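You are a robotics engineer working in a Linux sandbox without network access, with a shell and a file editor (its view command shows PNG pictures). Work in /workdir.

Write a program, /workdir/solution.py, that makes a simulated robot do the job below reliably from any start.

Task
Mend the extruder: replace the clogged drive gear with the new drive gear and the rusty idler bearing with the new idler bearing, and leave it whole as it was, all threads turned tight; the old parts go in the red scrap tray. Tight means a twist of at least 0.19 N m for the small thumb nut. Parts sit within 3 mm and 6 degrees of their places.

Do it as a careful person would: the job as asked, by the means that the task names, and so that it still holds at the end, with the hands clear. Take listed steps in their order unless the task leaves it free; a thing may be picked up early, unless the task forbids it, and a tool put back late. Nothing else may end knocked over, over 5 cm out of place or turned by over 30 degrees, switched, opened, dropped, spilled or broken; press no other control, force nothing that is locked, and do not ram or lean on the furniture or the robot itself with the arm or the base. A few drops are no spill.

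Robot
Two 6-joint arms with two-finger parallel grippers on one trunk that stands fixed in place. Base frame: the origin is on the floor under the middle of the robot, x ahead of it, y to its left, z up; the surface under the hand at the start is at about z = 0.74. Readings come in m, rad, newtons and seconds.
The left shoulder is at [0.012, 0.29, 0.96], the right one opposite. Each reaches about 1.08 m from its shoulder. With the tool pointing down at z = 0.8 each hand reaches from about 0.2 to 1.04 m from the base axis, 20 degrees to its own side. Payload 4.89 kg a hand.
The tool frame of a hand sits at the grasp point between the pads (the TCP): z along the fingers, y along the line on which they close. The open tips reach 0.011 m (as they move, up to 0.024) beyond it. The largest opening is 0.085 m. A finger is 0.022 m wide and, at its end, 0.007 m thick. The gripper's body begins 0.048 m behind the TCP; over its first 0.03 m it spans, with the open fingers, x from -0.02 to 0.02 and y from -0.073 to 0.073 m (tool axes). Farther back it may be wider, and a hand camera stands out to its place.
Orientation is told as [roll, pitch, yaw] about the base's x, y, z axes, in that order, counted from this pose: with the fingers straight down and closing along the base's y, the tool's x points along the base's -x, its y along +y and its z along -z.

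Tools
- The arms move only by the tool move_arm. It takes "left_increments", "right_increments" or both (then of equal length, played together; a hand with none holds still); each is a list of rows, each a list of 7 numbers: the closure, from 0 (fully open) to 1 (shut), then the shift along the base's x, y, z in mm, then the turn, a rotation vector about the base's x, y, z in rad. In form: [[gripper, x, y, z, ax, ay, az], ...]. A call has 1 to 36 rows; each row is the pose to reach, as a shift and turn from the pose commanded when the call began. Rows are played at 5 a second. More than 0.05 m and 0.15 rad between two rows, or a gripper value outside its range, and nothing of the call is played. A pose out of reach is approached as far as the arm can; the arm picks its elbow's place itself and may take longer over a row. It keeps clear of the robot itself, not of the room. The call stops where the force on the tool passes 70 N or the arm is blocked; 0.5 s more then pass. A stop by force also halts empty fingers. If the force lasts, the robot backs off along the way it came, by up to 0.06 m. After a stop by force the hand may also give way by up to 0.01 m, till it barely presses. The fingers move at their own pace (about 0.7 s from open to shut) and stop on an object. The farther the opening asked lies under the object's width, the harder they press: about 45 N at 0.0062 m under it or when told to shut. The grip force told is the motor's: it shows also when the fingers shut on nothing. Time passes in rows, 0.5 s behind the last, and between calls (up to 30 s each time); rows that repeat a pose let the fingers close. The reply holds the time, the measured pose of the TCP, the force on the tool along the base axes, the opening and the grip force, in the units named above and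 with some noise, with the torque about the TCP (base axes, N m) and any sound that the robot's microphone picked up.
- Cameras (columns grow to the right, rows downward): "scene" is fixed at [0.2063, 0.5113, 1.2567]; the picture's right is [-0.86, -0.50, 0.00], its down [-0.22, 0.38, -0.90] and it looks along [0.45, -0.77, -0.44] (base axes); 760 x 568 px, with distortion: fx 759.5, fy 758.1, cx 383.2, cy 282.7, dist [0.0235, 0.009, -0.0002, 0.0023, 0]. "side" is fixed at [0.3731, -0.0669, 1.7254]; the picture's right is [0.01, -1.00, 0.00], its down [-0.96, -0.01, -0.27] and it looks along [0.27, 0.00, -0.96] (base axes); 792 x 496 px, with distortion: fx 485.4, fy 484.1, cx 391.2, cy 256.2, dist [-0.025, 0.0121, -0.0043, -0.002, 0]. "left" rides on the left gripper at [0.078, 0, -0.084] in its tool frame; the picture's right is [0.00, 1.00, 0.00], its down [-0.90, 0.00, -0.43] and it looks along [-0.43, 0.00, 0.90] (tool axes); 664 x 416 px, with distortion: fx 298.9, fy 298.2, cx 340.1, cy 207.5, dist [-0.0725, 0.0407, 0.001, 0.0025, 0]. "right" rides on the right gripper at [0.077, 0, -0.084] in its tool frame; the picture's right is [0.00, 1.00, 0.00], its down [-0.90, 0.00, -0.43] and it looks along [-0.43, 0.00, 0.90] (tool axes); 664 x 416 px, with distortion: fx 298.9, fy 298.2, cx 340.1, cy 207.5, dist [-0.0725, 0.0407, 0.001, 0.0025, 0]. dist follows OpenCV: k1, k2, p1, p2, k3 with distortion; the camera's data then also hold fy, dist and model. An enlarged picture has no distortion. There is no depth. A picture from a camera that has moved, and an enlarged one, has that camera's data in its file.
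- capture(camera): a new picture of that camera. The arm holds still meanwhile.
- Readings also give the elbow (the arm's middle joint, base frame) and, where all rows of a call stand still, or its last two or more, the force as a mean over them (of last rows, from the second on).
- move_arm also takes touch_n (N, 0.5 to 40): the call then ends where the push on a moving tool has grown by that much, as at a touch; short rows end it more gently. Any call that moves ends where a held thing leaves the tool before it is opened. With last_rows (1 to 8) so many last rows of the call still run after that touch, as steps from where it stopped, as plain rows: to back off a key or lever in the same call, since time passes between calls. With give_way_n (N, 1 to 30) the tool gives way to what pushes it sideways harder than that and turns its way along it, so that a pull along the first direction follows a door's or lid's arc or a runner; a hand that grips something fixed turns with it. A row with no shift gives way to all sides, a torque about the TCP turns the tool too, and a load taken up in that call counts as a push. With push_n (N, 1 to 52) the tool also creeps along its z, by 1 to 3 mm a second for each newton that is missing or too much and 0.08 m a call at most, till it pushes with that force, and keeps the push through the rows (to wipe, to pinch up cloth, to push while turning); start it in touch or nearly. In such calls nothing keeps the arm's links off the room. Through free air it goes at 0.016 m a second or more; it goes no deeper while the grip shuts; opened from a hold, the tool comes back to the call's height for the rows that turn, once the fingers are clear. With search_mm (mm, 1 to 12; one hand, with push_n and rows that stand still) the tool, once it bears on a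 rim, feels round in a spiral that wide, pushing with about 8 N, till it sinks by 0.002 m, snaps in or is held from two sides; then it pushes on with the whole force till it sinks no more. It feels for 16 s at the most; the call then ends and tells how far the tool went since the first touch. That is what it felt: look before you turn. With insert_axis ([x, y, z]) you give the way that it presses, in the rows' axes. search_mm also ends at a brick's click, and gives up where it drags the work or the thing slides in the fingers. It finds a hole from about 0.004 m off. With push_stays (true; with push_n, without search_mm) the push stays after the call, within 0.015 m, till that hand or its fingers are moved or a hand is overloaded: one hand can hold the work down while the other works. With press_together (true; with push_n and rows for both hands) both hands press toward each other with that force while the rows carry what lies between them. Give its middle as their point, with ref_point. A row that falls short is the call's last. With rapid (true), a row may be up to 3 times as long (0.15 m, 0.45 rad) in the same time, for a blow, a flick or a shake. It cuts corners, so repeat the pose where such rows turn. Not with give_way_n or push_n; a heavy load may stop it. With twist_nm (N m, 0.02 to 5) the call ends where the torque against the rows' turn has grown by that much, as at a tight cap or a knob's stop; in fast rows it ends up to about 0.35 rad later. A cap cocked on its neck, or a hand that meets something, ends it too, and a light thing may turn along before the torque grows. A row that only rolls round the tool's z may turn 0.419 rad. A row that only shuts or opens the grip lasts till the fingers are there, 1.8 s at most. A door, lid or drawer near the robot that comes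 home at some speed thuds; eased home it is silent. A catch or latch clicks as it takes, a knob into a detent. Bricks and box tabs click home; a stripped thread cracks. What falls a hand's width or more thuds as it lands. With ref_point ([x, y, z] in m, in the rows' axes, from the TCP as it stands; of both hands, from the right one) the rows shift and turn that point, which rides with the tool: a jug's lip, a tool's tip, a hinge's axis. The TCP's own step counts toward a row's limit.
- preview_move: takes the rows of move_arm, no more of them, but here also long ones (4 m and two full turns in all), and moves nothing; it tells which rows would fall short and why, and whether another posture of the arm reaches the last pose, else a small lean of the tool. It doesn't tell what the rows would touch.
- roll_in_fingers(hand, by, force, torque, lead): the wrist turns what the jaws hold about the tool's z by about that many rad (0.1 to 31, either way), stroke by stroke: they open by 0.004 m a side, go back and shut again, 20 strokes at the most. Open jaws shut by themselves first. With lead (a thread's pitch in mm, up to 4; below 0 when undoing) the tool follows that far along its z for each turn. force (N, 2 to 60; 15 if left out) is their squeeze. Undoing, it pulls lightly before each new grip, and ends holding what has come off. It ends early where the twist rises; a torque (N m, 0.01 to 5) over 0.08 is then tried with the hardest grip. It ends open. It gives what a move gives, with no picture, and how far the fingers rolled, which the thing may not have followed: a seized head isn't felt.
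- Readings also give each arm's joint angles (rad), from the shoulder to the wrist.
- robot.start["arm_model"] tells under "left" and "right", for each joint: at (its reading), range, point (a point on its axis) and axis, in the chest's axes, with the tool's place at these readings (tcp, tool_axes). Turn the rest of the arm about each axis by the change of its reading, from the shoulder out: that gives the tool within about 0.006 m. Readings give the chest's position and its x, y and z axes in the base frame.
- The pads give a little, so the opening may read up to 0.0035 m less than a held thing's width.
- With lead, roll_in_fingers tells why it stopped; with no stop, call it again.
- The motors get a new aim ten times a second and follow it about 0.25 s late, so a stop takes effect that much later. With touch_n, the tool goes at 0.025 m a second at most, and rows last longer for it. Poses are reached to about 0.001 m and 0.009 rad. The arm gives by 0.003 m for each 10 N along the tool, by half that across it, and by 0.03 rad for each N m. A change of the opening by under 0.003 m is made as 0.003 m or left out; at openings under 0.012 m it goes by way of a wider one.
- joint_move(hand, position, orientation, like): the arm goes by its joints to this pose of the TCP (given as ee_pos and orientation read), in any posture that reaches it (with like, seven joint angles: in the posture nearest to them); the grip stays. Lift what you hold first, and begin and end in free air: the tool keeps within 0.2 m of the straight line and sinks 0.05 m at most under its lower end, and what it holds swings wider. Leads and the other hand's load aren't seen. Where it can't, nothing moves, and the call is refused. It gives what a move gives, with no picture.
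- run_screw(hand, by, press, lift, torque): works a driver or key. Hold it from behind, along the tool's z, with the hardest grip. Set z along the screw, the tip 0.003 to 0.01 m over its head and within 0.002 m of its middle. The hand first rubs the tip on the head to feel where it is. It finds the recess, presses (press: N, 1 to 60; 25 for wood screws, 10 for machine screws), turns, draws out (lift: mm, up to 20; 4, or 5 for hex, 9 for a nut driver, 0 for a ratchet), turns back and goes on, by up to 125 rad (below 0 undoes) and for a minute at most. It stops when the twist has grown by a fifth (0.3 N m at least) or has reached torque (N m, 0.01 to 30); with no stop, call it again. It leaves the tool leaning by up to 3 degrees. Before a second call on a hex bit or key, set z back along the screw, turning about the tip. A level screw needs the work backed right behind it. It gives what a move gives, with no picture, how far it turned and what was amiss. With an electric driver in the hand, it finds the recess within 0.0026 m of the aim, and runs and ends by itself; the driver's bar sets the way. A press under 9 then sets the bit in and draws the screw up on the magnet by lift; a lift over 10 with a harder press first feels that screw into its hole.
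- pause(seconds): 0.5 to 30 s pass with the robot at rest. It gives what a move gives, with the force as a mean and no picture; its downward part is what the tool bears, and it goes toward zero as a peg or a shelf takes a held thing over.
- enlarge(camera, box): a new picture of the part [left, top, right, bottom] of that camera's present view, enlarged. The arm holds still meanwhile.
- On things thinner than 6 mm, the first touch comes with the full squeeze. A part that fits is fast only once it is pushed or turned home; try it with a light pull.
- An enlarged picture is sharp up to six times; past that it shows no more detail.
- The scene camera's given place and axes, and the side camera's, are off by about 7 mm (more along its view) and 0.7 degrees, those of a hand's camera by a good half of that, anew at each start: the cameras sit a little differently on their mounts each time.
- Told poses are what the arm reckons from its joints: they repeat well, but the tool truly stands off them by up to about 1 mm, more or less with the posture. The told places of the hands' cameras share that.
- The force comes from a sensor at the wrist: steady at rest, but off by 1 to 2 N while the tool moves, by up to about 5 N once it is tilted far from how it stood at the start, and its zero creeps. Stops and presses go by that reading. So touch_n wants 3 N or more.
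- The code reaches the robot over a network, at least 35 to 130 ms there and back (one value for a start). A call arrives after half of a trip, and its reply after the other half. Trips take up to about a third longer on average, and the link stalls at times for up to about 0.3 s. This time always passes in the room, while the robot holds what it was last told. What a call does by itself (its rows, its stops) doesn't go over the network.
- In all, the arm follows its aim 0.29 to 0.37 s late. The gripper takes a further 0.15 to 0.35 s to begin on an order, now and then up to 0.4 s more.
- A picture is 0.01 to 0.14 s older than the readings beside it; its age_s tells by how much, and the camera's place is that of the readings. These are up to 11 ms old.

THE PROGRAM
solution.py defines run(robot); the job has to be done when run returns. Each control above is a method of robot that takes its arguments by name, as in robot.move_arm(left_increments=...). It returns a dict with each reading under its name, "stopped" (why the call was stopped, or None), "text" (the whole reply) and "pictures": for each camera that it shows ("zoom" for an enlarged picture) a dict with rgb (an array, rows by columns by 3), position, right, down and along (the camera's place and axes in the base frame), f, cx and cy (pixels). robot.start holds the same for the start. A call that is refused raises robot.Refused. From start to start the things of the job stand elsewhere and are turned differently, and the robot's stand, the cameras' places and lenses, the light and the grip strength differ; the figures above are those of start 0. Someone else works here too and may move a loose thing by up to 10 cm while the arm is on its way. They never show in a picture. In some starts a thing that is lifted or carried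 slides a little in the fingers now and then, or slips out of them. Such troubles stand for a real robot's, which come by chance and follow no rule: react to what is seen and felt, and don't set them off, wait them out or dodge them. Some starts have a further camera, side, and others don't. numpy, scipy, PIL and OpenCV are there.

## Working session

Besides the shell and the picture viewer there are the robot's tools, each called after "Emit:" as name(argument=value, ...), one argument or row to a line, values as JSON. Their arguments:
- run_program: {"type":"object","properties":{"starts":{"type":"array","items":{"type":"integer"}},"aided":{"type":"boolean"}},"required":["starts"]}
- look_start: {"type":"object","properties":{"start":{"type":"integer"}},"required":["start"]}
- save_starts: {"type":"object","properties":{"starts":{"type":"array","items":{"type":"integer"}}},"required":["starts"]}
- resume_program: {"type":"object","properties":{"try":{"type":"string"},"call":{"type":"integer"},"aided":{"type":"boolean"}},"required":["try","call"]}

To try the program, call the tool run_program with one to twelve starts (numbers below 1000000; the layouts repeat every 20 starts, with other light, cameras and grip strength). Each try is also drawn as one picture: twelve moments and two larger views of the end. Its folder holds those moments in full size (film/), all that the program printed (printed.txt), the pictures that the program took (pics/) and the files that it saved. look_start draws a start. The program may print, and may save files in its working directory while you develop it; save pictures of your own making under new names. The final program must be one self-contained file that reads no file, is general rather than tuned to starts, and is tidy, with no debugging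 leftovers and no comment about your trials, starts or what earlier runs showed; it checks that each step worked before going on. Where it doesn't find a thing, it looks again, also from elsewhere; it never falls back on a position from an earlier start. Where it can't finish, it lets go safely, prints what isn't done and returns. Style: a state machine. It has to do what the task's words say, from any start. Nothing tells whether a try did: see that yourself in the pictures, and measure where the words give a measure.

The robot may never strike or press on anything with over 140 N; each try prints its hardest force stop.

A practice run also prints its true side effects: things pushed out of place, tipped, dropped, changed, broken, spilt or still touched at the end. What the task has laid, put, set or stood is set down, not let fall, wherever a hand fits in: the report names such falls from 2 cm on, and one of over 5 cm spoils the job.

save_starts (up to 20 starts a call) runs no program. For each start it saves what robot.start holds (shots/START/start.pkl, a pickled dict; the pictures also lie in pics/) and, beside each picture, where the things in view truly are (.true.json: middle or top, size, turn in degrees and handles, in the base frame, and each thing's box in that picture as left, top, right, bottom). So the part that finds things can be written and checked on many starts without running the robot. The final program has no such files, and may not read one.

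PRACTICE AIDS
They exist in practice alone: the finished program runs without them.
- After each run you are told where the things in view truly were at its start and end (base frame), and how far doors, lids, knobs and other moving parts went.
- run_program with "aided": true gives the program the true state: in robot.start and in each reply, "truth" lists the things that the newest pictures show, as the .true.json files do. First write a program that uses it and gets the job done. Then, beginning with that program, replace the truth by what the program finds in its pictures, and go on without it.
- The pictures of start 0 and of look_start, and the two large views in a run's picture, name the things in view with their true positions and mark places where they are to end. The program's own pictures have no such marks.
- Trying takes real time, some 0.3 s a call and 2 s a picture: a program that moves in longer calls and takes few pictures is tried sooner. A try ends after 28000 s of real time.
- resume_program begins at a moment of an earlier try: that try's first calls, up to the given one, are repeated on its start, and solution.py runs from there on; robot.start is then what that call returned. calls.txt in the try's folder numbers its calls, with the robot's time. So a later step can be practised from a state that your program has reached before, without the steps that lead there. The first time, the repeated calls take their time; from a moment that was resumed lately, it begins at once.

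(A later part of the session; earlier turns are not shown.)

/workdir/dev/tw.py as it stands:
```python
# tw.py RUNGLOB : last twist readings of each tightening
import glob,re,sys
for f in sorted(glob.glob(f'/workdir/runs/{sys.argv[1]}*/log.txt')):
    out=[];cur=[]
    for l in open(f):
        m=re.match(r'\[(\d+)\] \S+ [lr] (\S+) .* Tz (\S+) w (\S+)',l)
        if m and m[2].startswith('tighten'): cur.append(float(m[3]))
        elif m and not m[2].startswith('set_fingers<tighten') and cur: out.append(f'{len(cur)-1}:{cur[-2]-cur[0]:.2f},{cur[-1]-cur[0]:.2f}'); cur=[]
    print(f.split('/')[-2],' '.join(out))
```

```bash
cd /workdir && python3 dev/tw.py 038; python3 dev/lg.py 038_start330 10 121 130 'rest' | grep -v "q 0\.[0-3]" | head -60; python3 dev/lg.py 038_start330 434 470 130 'rest' | grep -v "q 0\.[0-3]" | head -30
```

```text
038_start321 2:0.30,0.32 9:0.28,0.34 1:0.00,0.30
038_start322 5:0.29,0.36 4:0.27,0.32 1:0.00,0.34
038_start323 4:0.29,0.37 6:0.29,0.35 1:0.00,0.36
038_start324 6:0.32,0.34 6:0.29,0.34 5:0.33,0.32
038_start325 6:0.29,0.32 6:0.28,0.31 3:0.35,0.38
038_start326 1:0.00,0.35 6:0.33,0.41 1:0.00,0.38
038_start327 1:0.00,0.34 10:0.31,0.32 6:0.32,0.34
038_start328 1:0.00,0.39 8:0.28,0.31 2:0.29,0.38
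038_start329 1:0.00,0.39 6:0.29,0.35 1:0.00,0.31
038_start330 5:0.33,0.34 9:0.29,0.37 5:0.27,0.32
038_start331 2:0.27,0.34 10:0.27,0.33 1:0.00,0.34
038_start332 1:0.00,0.38 6:0.27,0.36 1:0.00,0.34
[10] pic #2 full
## [10] 12.7 done: look over the table
[11] 14.2 r move<travel<go 3  p [570.0,-40.5,1159.9] o [0.004,-0.049,-0.002] F [0.4,-0.1,0.4] Tz 0.0 w 85.3 0.1  
[12] pic #3 full locate<locate_flat<sightings LEAFLET q 0.57 [726.34,-94.05,744.41] rpy [0.0,-60.0,6.6]
[13] 17.8 r move<travel<go 5  p [600.2,-39.6,1160.4] o [-0.002,0.295,0.0] F [-1.4,-0.2,0.1] Tz -0.01 w 85.3 0.0  
[14] pic #4 full locate<locate_flat<sightings LEAFLET q 0.96 [725.99,-91.72,740.0] rpy [0.0,-60.0,6.5]
## [14] 17.8 done: find the leaflet,whose drawings look like the parts
[15] 20.5 r move<travel<go 5  p [570.1,-40.3,1160.1] o [0.0,-0.046,0.002] F [0.7,0.0,0.1] Tz -0.01 w 85.3 0.1  
[16] pic #5 full
[17] pic #6 locate<locate_flat<sightings SCRAP_TRAY q 1.0 [583.79,-285.28,739.98] rpy [0.0,0.0,72.4]
[18] pic #7 best_above_ground<fits<fits GEAR q 0.73 [496.1,-137.05,730.15] rpy [0.0,0.0,-0.7]
[19] pic #8 best_above_ground<fits<fits GEAR q 0.68 [510.65,-22.35,758.59] rpy [0.0,0.0,0.0]
[22] pic #11 fallen_fits<fits<fits BEARING q 0.5 [541.28,294.69,755.66] rpy [-19.1,-51.6,-74.5]
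[24] 37.4 r move<travel<go 5  p [600.0,-39.5,1159.9] o [0.0,0.296,0.002] F [-2.0,-0.5,0.1] Tz -0.02 w 85.3 0.1  
[25] pic #13 full
[27] pic #15 fallen_fits<fits<fits BEARING q 0.5 [561.77,-225.6,749.39] rpy [-112.4,-72.8,93.4]
[30] 51.0 r move<travel<go 7  p [578.2,-27.3,950.1] o [0.438] F [0.3,0.4,0.0] Tz 0.01 w 85.3 0.1  
[31] pic #18 full
[40] 77.5 r move<travel<go 12  p [611.1,-43.5,949.7] o [1.744] F [-0.2,0.2,0.2] Tz 0.0 w 85.3 0.1  
[41] pic #27 full
[45] pic #31 fallen_fits<fits<fits BEARING q 0.51 [670.33,265.45,751.27] rpy [-85.3,-73.2,77.4]
[50] 101.8 r move<travel<go 11  p [634.2,-20.7,950.1] o [2.941] F [0.2,-0.0,-0.2] Tz -0.01 w 85.3 0.1  
[51] pic #36 full
[52] pic #37 fallen_fits<fits<fits BEARING q 0.44 [491.82,-137.75,750.71] rpy [-92.5,-68.2,-148.8]
[56] pic #41 fallen_fits<fits<fits BEARING q 0.44 [492.31,-137.52,751.34] rpy [-92.0,-68.6,-149.4]
[57] pic #42 fallen_fits<fits<fits BEARING q 0.42 [348.68,208.06,757.87] rpy [-22.5,-45.4,-63.0]
[60] 129.3 r move<travel<go 30  p [585.8,9.0,950.2] o [-0.859] F [0.4,-0.1,0.7] Tz 0.0 w 85.3 0.1  
[61] pic #45 full
[63] pic #47 fallen_fits<fits<fits BEARING q 0.53 [645.82,111.61,750.2] rpy [-33.2,-61.6,-155.0]
[68] pic #52 fallen_fits<fits<fits BEARING q 0.54 [645.65,111.61,750.59] rpy [-33.8,-61.5,-154.5]
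[70] 152.9 r move<travel<go 11  p [619.4,12.0,949.9] o [-2.052] F [-0.2,0.5,0.2] Tz 0.0 w 85.3 0.0  
[71] pic #54 full
[73] pic #56 fallen_fits<fits<fits BEARING q 0.53 [560.03,-225.49,751.0] rpy [-17.7,-38.5,99.3]
[74] pic #57 fallen_fits<fits<fits BEARING q 0.55 [647.92,103.52,733.55] rpy [-89.9,-71.9,-98.4]
[77] pic #60 fallen_fits<fits<fits BEARING q 0.53 [560.0,-225.51,750.98] rpy [-17.6,-38.5,99.3]
[78] pic #61 fallen_fits<fits<fits BEARING q 0.42 [644.09,103.91,736.08] rpy [-86.2,-70.6,-100.0]
[81] 179.6 l move<travel<go 8  p [580.2,259.5,1160.2] o [0.002,0.049,0.002] F [-0.4,-0.8,0.5] Tz 0.01 w 85.3 0.0  
[82] pic #63 full
[88] 193.7 r move<travel<go 7  p [579.8,-299.7,1159.7] o [-0.002,0.047,-0.002] F [-0.2,0.4,0.5] Tz -0.01 w 85.3 0.0  
[89] pic #68 full
[92] pic #71 fallen_fits<fits<fits BEARING q 0.51 [517.8,-324.9,755.6] rpy [-83.2,-71.3,-114.3]
[93] pic #72 fallen_fits<fits<fits BEARING q 0.4 [605.77,-352.96,755.15] rpy [-56.5,-64.3,-138.8]
[95] 208.2 l move<travel<go 12  p [700.4,120.1,1159.9] o [-0.003,0.201,0.0] F [-0.6,-0.5,0.4] Tz 0.0 w 85.3 0.0  
[96] pic #73 full
[99] pic #76 fallen_fits<fits<fits BEARING q 0.44 [546.15,-238.78,750.05] rpy [-80.8,-72.3,-117.4]
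[102] 223.2 r move<travel<go 11  p [700.1,-149.7,1160.1] o [0.0,0.199,-0.001] F [-0.9,0.4,0.2] Tz -0.01 w 85.3 0.0  
[103] pic #78 full
[105] pic #80 fallen_fits<fits<fits BEARING q 0.5 [643.18,-250.79,746.88] rpy [-123.9,-72.9,15.4]
[106] pic #81 fallen_fits<fits<fits BEARING q 0.44 [561.35,-213.25,751.47] rpy [-44.0,-76.7,116.7]
[109] 239.7 l move<travel<go 8  p [450.0,249.7,1159.9] o [-0.002,0.297,-0.004] F [-1.1,-0.8,0.2] Tz 0.0 w 85.3 0.1  
[110] pic #83 full
[111] pic #84 fallen_fits<fits<fits BEARING q 0.41 [487.15,-136.18,763.01] rpy [-92.2,-71.6,-72.8]
[116] 254.9 r move<travel<go 8  p [449.8,-249.9,1159.9] o [-0.003,0.298,0.002] F [-1.3,0.1,-0.4] Tz -0.05 w 85.3 0.1  
[117] pic #88 full
[121] pic #92 fallen_fits<fits<fits BEARING q 0.49 [561.98,-220.27,755.55] rpy [-62.7,-68.3,-43.5]
## [121] 254.9 trouble at 'find the extruder,the trays and the new parts': cannot find the new bearing
[434] 1094.4 r move<travel<go 8  p [569.4,-39.8,1159.4] o [-0.003,-0.047,0.005] F [0.2,0.3,0.0] Tz 0.01 w 85.3 0.0  
[435] pic #348 full
[439] pic #352 fallen_fits<fits<fits BEARING q 0.47 [540.32,288.58,763.59] rpy [-17.2,-48.5,-75.8]
[440] 1111.5 r move<travel<go 5  p [599.5,-40.8,1159.8] o [0.002,0.297,0.002] F [-2.2,-0.7,-0.1] Tz -0.02 w 85.3 0.1  
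[441] pic #353 full
[443] pic #355 fallen_fits<fits<fits BEARING q 0.5 [562.09,-225.05,750.79] rpy [-111.8,-72.1,92.7]
[446] 1127.1 r move<travel<go 7  p [578.1,-27.2,950.2] o [0.444] F [0.0,-0.1,-0.2] Tz 0.01 w 85.3 0.0  
[447] pic #358 full
[453] pic #364 fallen_fits<fits<fits BEARING q 0.41 [536.81,273.12,763.69] rpy [-76.3,-70.2,73.1]
[456] 1155.7 r move<travel<go 12  p [611.0,-43.6,950.0] o [1.742] F [-0.6,-0.2,0.4] Tz 0.01 w 85.3 0.0  
[457] pic #367 full
[466] 1184.9 r move<travel<go 11  p [634.4,-20.2,949.8] o [2.941] F [-0.8,-0.4,-0.0] Tz 0.0 w 85.3 0.1  
[467] pic #376 full
[468] pic #377 fallen_fits<fits<fits BEARING q 0.43 [496.84,-146.36,750.66] rpy [-87.3,-71.7,26.3]
```

```bash
cd /workdir && for r in 038_start325; do echo $r; grep "draw_off<scrap_part\|close_on<scrap_part" runs/$r/log.txt | sed -E 's/^\[([0-9]+)\] \S+ . \S+ ([0-9]+) .*p \[\S+ \S+ (\S+)\] e.* F \[\S+ \S+ (\S+)\] Tz (\S+).*/\2:\3,\4,\5/' | tr '\n' ' ' | cut -c1-2300; echo; done;  python3 dev/lg.py 038_start325 134 142 170;  python3 dev/lg.py 038_start325 221 236 170; python3 dev/lg.py 038_start321 205 226 150 'rest|withdraw'
```

```text
038_start325
8:821.1,0.4,-0.01 1:821.5,0.7,0.02 3:821.4,2.6,0.02 3:821.4,0.5,0.02 3:822.9,-1.1,0.01 16:823.4,-0.1,0.01 3:824.5,-0.6,-0.01 16:824.8,0.2,0.02 3:825.4,-0.3,0.0 16:825.5,-0.3,0.02 3:826.5,-0.5,0.01 16:826.7,-1.1,0.01 3:826.8,-1.0,0.02 16:827.2,-0.1,0.02 3:827.5,-1.0,0.02 16:827.7,-0.2,0.03 3:828.6,-0.5,0.01 16:829.0,-0.2,0.01 3:829.8,-0.4,-0.01 16:829.8,-0.2,0.01 3:830.8,-0.5,-0.01 16:830.5,-0.5,0.01 3:831.5,-0.5,-0.01 16:832.0,-0.3,0.01 3:832.6,-0.6,0.0 16:832.4,-0.2,0.02 3:833.3,-0.5,0.0 16:833.4,-0.7,0.01 3:834.2,-0.8,-0.02 16:833.7,-0.2,-0.01 3:834.6,-0.2,-0.02 16:834.8,-0.1,-0.01 3:836.0,-0.4,-0.01 16:836.0,-0.2,0.02 3:836.9,-0.8,0.0 16:836.8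,-0.3,0.0 3:837.6,-0.4,-0.02 16:837.9,0.0,-0.02 3:838.9,-0.3,-0.02 16:838.6,-0.2,0.0 3:839.8,-0.2,0.0 16:839.9,-0.3,-0.01 3:840.7,-0.3,0.0 16:840.0,-0.4,-0.01 3:841.0,-0.2,0.0 16:841.6,-0.3,-0.01 3:842.7,-0.2,0.0 16:842.2,0.0,-0.01 3:843.0,-0.1,-0.02 16:842.7,-0.2,0.0 3:843.8,-0.1,-0.01 16:844.1,-0.2,0.0 3:845.1,-0.2,0.0 16:844.9,-0.3,0.0 3:845.5,-0.2,-0.01 16:845.5,-0.4,-0.01 3:846.4,-0.1,-0.01 16:846.4,-0.4,-0.01 3:847.4,-0.6,-0.02 16:847.1,-0.2,0.0 3:848.0,-0.4,0.0 16:848.2,-0.4,-0.01 3:849.3,-0.3,-0.01 16:848.8,-0.3,0.01 3:849.7,-0.2,0.0 16:849.9,-0.1,0.0 3:851.0,-0.1,0.0 16:851.1,-0.0,-0.01 3:851.8,-0.1,-0.01 16:852.5,-0.3,0.0 3:852.4,-0.4,0.0 16:852.7,-0.1,-0.02 3:853.6,-0.2,-0.03 16:853.4,-0.4,-0.01 3:854.6,-0.4,-0.01 16:854.7,-0.3,0.01 3:855.6,-0.3,0.01 16:855.9,-0.1,0.0 3:855.9,-0.1,-0.01 16:856.1,-0.2,0.0 3:857.0,-0.2,-0.01 16:857.8,0.2,0.0 3:858.6,-0.1,0.0 16:858.1,-0.1,-0.01 3:858.9,0.0,-0.01 1:858.9,-0.2,-0.01 8:820.5,0.7,0.0 1:820.5,0.8,0.0 3:820.5,1.0,0.0 3:821.5,0.6,-0.01 3:823.6,0.2,-0.01 3:825.6,-0.1,-0.02 8:843.7,-0.3,-0.01 8:820.5,0.3,0.0 1:820.7,0.6,-0.02 3:820.7,0.8,-0.03 3:820.7,-2.1,-0.05 16:821.4,-2.8,-0.07 3:821.4,-2.7,-0.04 16:821.9,-3.6,0.03 3:821.9,-3.7,0.01 16:822.3,-2.7,-0.06 3:822.3,-2.7,-0.04 16:822.8,-2.9,0.05 3:822.8,-2.9,0.01 16:823.3,-2.9,-0.06 3:823.3,-2.9,-0.03 16:823.8,-2.9,0.06 3:823.8,-3.0,0.02 16:824.5,-3.1,-0.07 3:824.5,-3.1,-0.04 16:824.9,-3.0,0.04 3:824.9,-3.0,0.02 16:825.2,-2.8,-0.07 3:825.3,-2.8,-0.03 16:826.1,-3.1,0.06 3:826.1,-3.2,0.02 16:826.5,-3.1,-0.07 3:826.5,-3.0,-0.03 16:827.0,-3.1,0.03 3:827.0,-3.0,0.0 16:827.6,-3.2,-0.08 3:827.6,-3.2,-0.05 16:828.1,-3.2,0.06 3:8

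[134] 311.6 r move<travel<go 3  p [566.4,46.6,894.7] o [1.272] F [-0.0,0.2,-0.1] Tz -0.03 w 26.0 0.1  
[135] pic #32 locate<measure_body<visit BODY q 0.69 [562.99,36.24,739.7] rpy [0.0,0.0,-107.1]
[136] 315.3 r move<scrap_part 13  p [568.4,53.3,843.4] o [1.272] F [0.1,0.3,0.2] Tz 0.0 w 26.0 0.0  
[137] 317.6 r feel<close_on<scrap_part 8  p [568.1,53.3,821.1] o [1.272] F [0.1,0.4,0.4] Tz -0.01 w 26.0 0.0  
[138] 319.0 r set_fingers<close_on<scrap_part 1  p [568.9,53.2,821.5] o [1.272] F [1.6,-0.1,0.7] Tz 0.02 w 17.9 49.8  
[139] 320.4 r draw_off<scrap_part 3  p [568.9,53.3,821.4] o [1.272] F [1.7,-2.2,2.6] Tz 0.02 w 17.9 49.8  
[140] 321.7 r draw_off<scrap_part 3  p [568.9,53.3,821.4] o [1.274] F [2.3,-2.0,0.5] Tz 0.02 w 17.9 49.6  
[141] 323.0 r draw_off<scrap_part 3  p [568.6,53.5,822.9] e [0.3,0.1,-1.0] o [1.274] F [2.6,-1.5,-1.1] Tz 0.01 w 17.9 50.0  
[142] 326.9 r draw_off<scrap_part 16  p [568.6,53.4,823.4] o [1.28] F [3.3,-0.4,-0.1] Tz 0.01 w 17.9 50.0  
[221] 533.4 r draw_off<scrap_part 3  p [567.6,53.4,858.9] o [1.278] F [0.7,0.2,0.0] Tz -0.01 w 17.9 49.8  
[222] 534.3 r move<draw_off<scrap_part 1  p [567.6,53.4,858.9] o [1.278] F [0.8,0.1,-0.2] Tz -0.01 w 17.9 50.0  
## [222] 534.3 trouble at 'scrap the clogged gear': the clogged gear does not come off
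[223] 535.6 r set_fingers<withdraw<free_hands 1  p [567.6,53.4,858.9] o [1.278] F [0.7,0.2,0.2] Tz -0.01 w 25.5 0.0  
[224] 538.8 r feel<withdraw<free_hands 12 {'touch_n': 7.0} p [567.6,53.5,903.8] o [1.278] F [0.2,0.1,-0.1] Tz -0.02 w 25.5 0.1  
[225] 539.7 r move<withdraw<free_hands 1  p [567.6,53.4,903.7] o [1.278] F [0.6,0.1,0.1] Tz -0.02 w 25.5 0.1  
[226] 541.0 r move<travel<go 3  p [566.5,47.5,894.4] o [1.269] F [0.4,0.4,0.6] Tz 0.0 w 25.5 0.1  
[227] pic #33 locate<measure_body<visit BODY q 0.77 [562.86,36.47,739.7] rpy [0.0,0.0,-106.8]
[228] 544.6 r move<scrap_part 13  p [568.5,53.8,842.7] o [1.278] F [0.4,0.2,0.3] Tz 0.0 w 25.5 0.1  
[229] 547.0 r feel<close_on<scrap_part 8  p [568.3,53.8,820.5] o [1.278] F [0.4,0.6,0.7] Tz 0.0 w 25.5 0.0  
[230] 548.5 r set_fingers<close_on<scrap_part 1  p [568.4,53.7,820.5] o [1.278] F [0.7,0.5,0.8] Tz 0.0 w 17.9 50.1  
[231] 549.8 r draw_off<scrap_part 3  p [568.4,53.7,820.5] o [1.278] F [0.8,0.4,1.0] Tz 0.0 w 17.9 49.4  
[232] 551.2 r draw_off<scrap_part 3  p [568.4,53.7,821.5] o [1.278] F [0.6,0.6,0.6] Tz -0.01 w 17.9 49.7  
[233] 552.6 r draw_off<scrap_part 3  p [568.7,53.6,823.6] o [1.278] F [0.4,0.5,0.2] Tz -0.01 w 17.9 49.7  
[234] 553.9 r draw_off<scrap_part 3  p [568.5,53.6,825.6] o [1.278] F [0.6,0.4,-0.1] Tz -0.02 w 17.9 50.0  
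[235] 556.3 r feel<draw_off<scrap_part 8 {'touch_n': 6.0} p [568.7,53.6,843.7] o [1.278] F [0.4,0.4,-0.3] Tz -0.01 w 17.9 50.2  
[236] 560.4 r move<travel<go 17  p [625.1,-214.0,894.7] o [0.0] F [0.5,-0.0,-0.1] Tz -0.02 w 17.9 50.1  
[205] 462.3 r set_fingers<let_go<set_down 1  p [652.0,-299.9,767.4] o [0.0] F [0.3,-1.4,0.0] Tz 0.02 w 30.9 0.0  
[206] 463.2 r move<set_down<scrap_part 1  p [652.4,-299.9,797.3] o [0.0] F [0.7,-0.4,-0.4] Tz -0.01 w 30.9 0.1  
## [206] 463.2 done: scrap the rusty bearing
[208] 469.7 l move<travel<go 13  p [567.3,39.6,894.2] o [0.733] F [-0.2,-0.7,0.4] Tz 0.01 w 38.0 0.1  
[209] pic #46 fallen_fits<fits<fits GEAR q 0.7 [569.64,47.45,748.09] rpy [-6.7,-20.8,64.1]
[210] pic #47 best_above_ground<fits<fits BEARING q 0.91 [568.87,46.46,739.18] rpy [0.0,0.0,-4.4]
[211] 477.2 l move<pick<fetch 20  p [565.6,43.5,807.2] o [0.785] F [-0.5,-0.5,0.6] Tz 0.0 w 30.0 0.0  
[212] pic #48 best_above_ground<fits<fits GEAR q 0.66 [565.95,43.72,742.55] rpy [0.0,0.0,41.0]
[213] 481.5 l feel<close_on<pick 11  p [566.0,43.4,776.9] o [0.785] F [-0.8,-0.6,0.8] Tz 0.01 w 30.0 0.0  
[214] 482.8 l set_fingers<close_on<pick 1  p [566.0,43.4,776.9] o [0.785] F [-0.7,-0.6,0.8] Tz 0.01 w 0.0 33.7  
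## [214] 482.8 trouble at 'fit the new gear': the fingers did not close on the new gear
[219] 495.4 r move<travel<go 11  p [536.7,-103.5,893.9] o [-0.672] F [1.0,-0.4,-0.2] Tz -0.01 w 49.6 0.0  
[220] pic #49 locate<measure_body<visit BODY q 0.78 [545.77,-110.4,738.6] rpy [0.0,0.0,-38.6]
[221] pic #50 look_at_peg<seek<recover GEAR q 0.11 [537.2,-103.51,796.18] rpy [0.0,0.0,-38.6]
[222] 498.4 r move<travel<go 9  p [570.1,-40.5,1159.7] o [0.002,-0.047,-0.003] F [0.5,-1.2,0.2] Tz -0.01 w 85.3 0.0  
[223] pic #51 full
[224] pic #52 best_above_ground<fits<fits GEAR q 0.92 [598.21,296.73,739.07] rpy [0.0,0.0,0.7]
[226] 505.4 l move<travel<go 8  p [598.1,296.6,893.9] o [-0.263] F [-0.1,-0.5,0.2] Tz 0.01 w 38.0 0.0  
```

```bash
cd /workdir; wc -l src/*.py; cat src/p0_head.py src/p1_shapes.py
```

```text
  104 src/p0_head.py
  204 src/p1_shapes.py
  316 src/p2_vision.py
  187 src/p3_arm.py
  148 src/p4_things.py
  846 src/p5_job.py
 1805 total
"""Mend the extruder: swap its drive gear and its idler bearing for the new ones.

Everything is found with the hand cameras, by fitting outline models to the
edges in their pictures.  A state machine (class Job) takes the extruder apart,
swaps the parts and puts it together again, and checks each step as it goes.
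Lengths are in metres, angles in radians, forces in newtons.
"""
from collections import namedtuple
from copy import copy
from itertools import islice, product

import cv2
import numpy as np
from scipy.spatial.transform import Rotation

MM = 0.001
UP = np.array([0.0, 0.0, 1.0])
TABLE = 0.74


# --------------------------------------------------------------------------
# Poses
# --------------------------------------------------------------------------

def turn(vector):
    return Rotation.from_rotvec(vector).as_matrix()


def turn_vector(matrix):
    return Rotation.from_matrix(matrix).as_rotvec()


def wrap(angle, period=2 * np.pi):
    return (angle + period / 2) % period - period / 2


def heading(angle):
    return np.array([np.cos(angle), np.sin(angle), 0.0])


def norm(vector):
    return np.linalg.norm(vector, axis=-1)


def apart(a, b):
    """Distance between two points as seen from above."""
    return norm(np.asarray(a)[..., :2] - np.asarray(b)[..., :2])


def at_height(point, z):
    return np.r_[point[:2], z]


def padded(points, margin):
    return np.vstack([points + margin * heading(angle) for angle in np.arange(4) * np.pi / 2])


class Pose:
    """A frame: its origin `at` and its `axes` (columns)."""

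    def __init__(self, at, axes=np.eye(3)):
        self.at = np.array(at, float)
        self.axes = axes

    @staticmethod
    def level(at, yaw, pitch=0.0):
        return Pose(at, turn(yaw * UP) @ turn([0.0, pitch, 0.0]))

    @property
    def yaw(self):
        return np.arctan2(-self.axes[0, 1], self.axes[1, 1])

    @property
    def tilt(self):
        return np.arccos(np.clip(self.axes[2, 2], -1.0, 1.0))

    def __call__(self, points):
        return np.asarray(points, float) @ self.axes.T + self.at

    def __mul__(self, other):
        return Pose(self(other.at), self.axes @ other.axes)

    def inverse(self):
        return Pose(-self.axes.T @ self.at, self.axes.T)

    def nudged(self, step):
        """Shifted by step[:3] and turned about its origin by step[3:]."""
        return Pose(self.at + step[:3], turn(step[3:]) @ self.axes)

    def raised(self, rise):
        return Pose(self.at + rise * UP, self.axes)

    def backed(self, distance):
        """Shifted along its own z."""
        return self * Pose(distance * UP)

    def angle_to(self, other):
        return norm(turn_vector(other.axes @ self.axes.T))


ORIGIN = Pose([0, 0, 0])
HALF_TURN = Pose.level(ORIGIN.at, np.pi)


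# --------------------------------------------------------------------------
# Shapes.  Each thing is a set of upright prisms, in a frame at its foot.
# --------------------------------------------------------------------------

LOBE = 2 * np.pi / 10


class Prism(namedtuple("Prism", "x y half_x half_y corner low high")):
    """An upright prism on a rectangle with rounded corners."""

    def side_distance(self, points):
        dx = np.abs(points[..., 0] - self.x) - self.half_x + self.corner
        dy = np.abs(points[..., 1] - self.y) - self.half_y + self.corner
        outside = np.hypot(np.maximum(dx, 0), np.maximum(dy, 0))
        return outside + np.minimum(np.maximum(dx, dy), 0) - self.corner

    def distance(self, points):
        side = self.side_distance(points)
        rise = np.maximum(self.low - points[..., 2], points[..., 2] - self.high)
        outside = np.hypot(np.maximum(side, 0), np.maximum(rise, 0))
        return outside + np.minimum(np.maximum(side, rise), 0)

    def hides(self, points, eye, margin):
        """Which points it hides, or nearly hides, from an eye."""
        rays = (eye - points) / norm(eye - points)[:, None] + 1e-9
        box = np.array([[self.x - self.half_x - margin, self.y - self.half_y - margin, self.low],
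                        [self.x + self.half_x + margin, self.y + self.half_y + margin, self.high]])
        crossings = (box[:, None] - points) / rays
        enter = np.maximum(crossings.min(axis=0).max(axis=1), 3 * MM)
        leave = crossings.max(axis=0).min(axis=1)
        within = points + rays * np.linspace(enter, leave, 6)[:, :, None]
        return (enter < leave) & (self.side_distance(within) < margin).any(axis=0)

    def outline(self, step):
        """Points round it, about `step` apart, and their outward normals."""
        points, normals = [], []
        core = np.array([self.half_x, self.half_y]) - self.corner
        corners = core * np.array([[1, 1], [-1, 1], [-1, -1], [1, -1], [1, 1]])
        arc = int(np.ceil(np.pi / 2 * self.corner / step))
        if not core.any():
            arc = max(arc, 6)
        for i in range(4):
            for angle in (i + (np.arange(arc) + 0.5) / max(arc, 1)) * np.pi / 2:
                normals.append(heading(angle))
                points.append(corners[i] + self.corner * normals[-1][:2])
            count = int(round(norm(corners[i + 1] - corners[i]) / step))
            for share in (np.arange(count) + 0.5) / max(count, 1):
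                normals.append(heading((i + 1) * np.pi / 2))
                points.append(corners[i] + share * (corners[i + 1] - corners[i])
                              + self.corner * normals[-1][:2])
        return np.array(points) + [self.x, self.y], np.array(normals)

    def shell(self, step):
        """Points round it at its bottom, middle and top."""
        rim = self.outline(step)[0] if self.corner else np.array(list(product(
            self.x + self.half_x * np.linspace(-1, 1, 2 + int(self.half_x / step)),
            self.y + self.half_y * np.linspace(-1, 1, 2 + int(self.half_y / step)))))
        return np.vstack([np.c_[rim, np.full(len(rim), z)] for z in np.linspace(self.low, self.high, 3)])

    def moved(self, shift):
        return self._replace(x=self.x + shift[0], y=self.y + shift[1],
                             low=self.low + shift[2], high=self.high + shift[2])


class Knob(Prism):
    """A round prism with ten lobes, as the thumb nuts have."""

    def outline(self, step):
        def rim(angles):
            from_tip = np.degrees(np.abs(wrap(angles, LOBE)))
            depth = np.interp(from_tip, [4.5, 9, 13.5, 18], [0, 0.58, 1.08, 1.18]) * MM
            return (self.corner - depth)[:, None] * np.c_[np.cos(angles), np.sin(angles)]

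        angles = np.arange(80) * LOBE / 8
        normals = np.cross(np.c_[rim(angles + 0.03) - rim(angles - 0.03), 0 * angles], UP)
        return rim(angles) + [self.x, self.y], normals / norm(normals)[:, None]


def block(x, y, half_x, half_y, corner, low, high):
    """A prism, from measures in millimetres."""
    return Prism(*(MM * np.array([x, y, half_x, half_y, corner, low, high], float)))


def rod(x, radius, low, high):
    return block(x, 0, radius, radius, radius, low, high)


def ring(x, radius, height):
    return rod(x, radius, height, height)


class Shape:
    """`edges` are the prisms whose outlines show; `solids` take up room."""

    def __init__(self, edges, solids, step=1.5 * MM):
        self.edges, self.solids, self.step = edges, solids, step
        outlines = [prism.outline(step) for prism in edges]
        counts = [len(points) for points, _ in outlines]
        self.owner = np.repeat(np.arange(len(edges)), counts)
        self.points = np.vstack([points for points, _ in outlines])
        self.normals = np.vstack([normals for _, normals in outlines])
        self.lows = np.repeat([prism.low for prism in edges], counts)
        self.highs = np.repeat([prism.high for prism in edges], counts)

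    def rims(self, eye):
        """Where a face that is turned to the eye meets one that is not: points, tangents and owners."""
        facing = np.sum(self.normals[:, :2] * (eye[:2] - self.points), axis=1) > 0
        for heights, shown in ((self.highs, eye[2] > self.highs), (self.lows, eye[2] < self.lows)):
            some = facing != shown
            yield np.c_[self.points[some], heights[some]], np.cross(UP, self.normals[some]), self.owner[some]

    def flanks(self, eye):
        """Where the rounded sides turn away from the eye, in the same form."""
        for number, prism in enumerate(self.edges):
            sight = np.array([prism.x, prism.y, prism.high]) - eye
            count = int((prism.high - prism.low) * norm(sight[:2]) / norm(sight) / self.step)
            if count and prism.corner and prism.side_distance(eye) > 0:
                rim = self.points[self.owner == number]
                bearings = np.angle((rim - eye[:2]) @ [1, 1j] / (sight[0] + 1j * sight[1]))
                heights = prism.low + (np.arange(count) + 0.5) / count * (prism.high - prism.low)
                for point in rim[[bearings.argmin(), bearings.argmax()]]:
                    yield np.c_[np.tile(point, (count, 1)), heights], np.tile(UP, (count, 1)), np.full(count, number)

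    def silhouette(self, eye):
        """The outline points that an eye sees, and their tangents."""
        points, tangents, owners = (np.concatenate(lists) for lists in zip(*self.rims(eye), *self.flanks(eye)))
        seen = np.ones(len(points), bool)
        for solid in self.solids:
            own = np.array([edge[:4] == solid[:4] and edge.low < edge.high for edge in self.edges])
            seen &= own[owners] | ~solid.hides(points, eye, 0.8 * MM)
        return points[seen], tangents[seen]


def both(make):
    return [make(-1), make(1)]


def wheel(rim, height, rings):
    """A round part whose two faces are alike; each ring is a radius and how far it stands proud, in millimetres."""
    faces = [ring(0, radius, z) for radius, proud in rings for z in (height + proud, -proud)]
    return Shape([rim] + faces, [rim._replace(low=0.0, high=height * MM)], MM)


STUD_X, PEG_X = 37, 11
DECK_TOP, FITTING_TOP, PEG_TOP, COVER_TOP, STUD_TOP = 54 * MM, 65 * MM, 72 * MM, 80 * MM, 95 * MM
TRAY_FLOOR = 4 * MM

# The extruder's x runs from the drive gear's end to the idler bearing's end.
BASE = block(0, 0, 60, 50, 8.5, 0, 8)
DECK = block(0, 0, 46.6, 23.9, 6.3, 47.2, 52.7)
BODY_EDGES = ([block(0, 0, 60, 50, 8.5, 6.9, 6.9), DECK]
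              + both(lambda end: ring(end * STUD_X, 2, 95.3)))
PEG_EDGES = [ring(-PEG_X, 1.6, 72.3), ring(PEG_X, 2.9, 71.8)]
BODY_SOLIDS = ([BASE, block(0, 0, 36, 25, 2, 8, 48), DECK,
                rod(-PEG_X, 2.5, 54, 71.5), rod(PEG_X, 4, 54, 71)]
               + both(lambda end: rod(end * STUD_X, 3, 54, 94.5))
               + both(lambda side: block(0, side * 30, 4, 14, 0, 54, 65)))

COVER_PLATE = block(0, 0, 46.1, 16.1, 8.6, 21, 25.8)
COVER_LEGS = both(lambda end: rod(end * STUD_X, 6.5, 0, 21))
COVER = Shape([COVER_PLATE]
              + [ring(end * x, radius, height) for x, radius, height in
                 ((PEG_X, 6.9, 26), (STUD_X, 3.6, 26), (PEG_X, 6.9, 20.9), (STUD_X, 3.6, 0)) for end in (-1, 1)]
              + COVER_LEGS, [COVER_PLATE] + COVER_LEGS)
NUT = wheel(Knob(*rod(0, 12.75, 0.4, 11.6)), 12, [(4.84, 0.3), (3.2, 0.3)])
GEAR = wheel(rod(0, 9, 0, 14), 14, [(9, 0), (2.6, 0)])
BEARING = wheel(rod(0, 11, 1, 9), 10, [(9.55, 0.1), (5.5, 0.1), (4, -0.6)])


def tray(half_x, half_y, wall, height):
    walls = (both(lambda side: block(side * (half_x - wall / 2), 0, wall / 2, half_y, 0, 0, height))
             + both(lambda side: block(0, side * (half_y - wall / 2), half_x, wall / 2, 0, 0, height)))
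    return Shape([block(0, 0, half_x, half_y, 0, 0, height)], walls, 5 * MM)


SCRAP_TRAY = tray(69.3, 54.3, 5.5, 24)
SPARES_TRAY = tray(100, 80, 5, 9)

# The leaflet leans back: its x runs up the sheet from the middle of its foot.
LEAFLET_SLOPE = np.radians(60)
LEAFLET = Shape([block(153, 0, 148, 210, 0, 0, 0)], [block(153, 0, 153, 210, 0, -150, 0)], 5 * MM)


def finger_length(opening):
    """How far the finger tips reach beyond the grasp point."""
    return np.interp(opening, [0.02, 0.03, 0.04, 0.06, 0.085],
                     [0.024, 0.0234, 0.0224, 0.0189, 0.0108])


def finger_solids(opening):
    """The fingers in the hand frame: z runs up them, y is the way they close."""
    gap, tip = opening / 2 / MM, -finger_length(opening) / MM
    return ([block(0, 0, 20, max(60, gap + 33), 0, tip + 60, 78)]
            + both(lambda side: block(0, side * (gap + 3.7), 11, 3.7, 0, tip, tip + 38))
            + both(lambda side: block(0, side * (gap + 10), 10, 4.5, 0, tip + 11, tip + 38))
            + both(lambda side: block(0, side * (gap + 17), 15, 15, 0, tip + 32, tip + 60)))


def hand_points(opening):
    """Points all over the gripper, its camera and the wrist."""
    rest = [rod(0, 42, 78, 170), rod(0, 55, 170, 290), block(-85, 0, 25, 25, 0, 70, 125)]
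    return np.vstack([prism.shell(8 * MM) for prism in finger_solids(opening) + rest])
```

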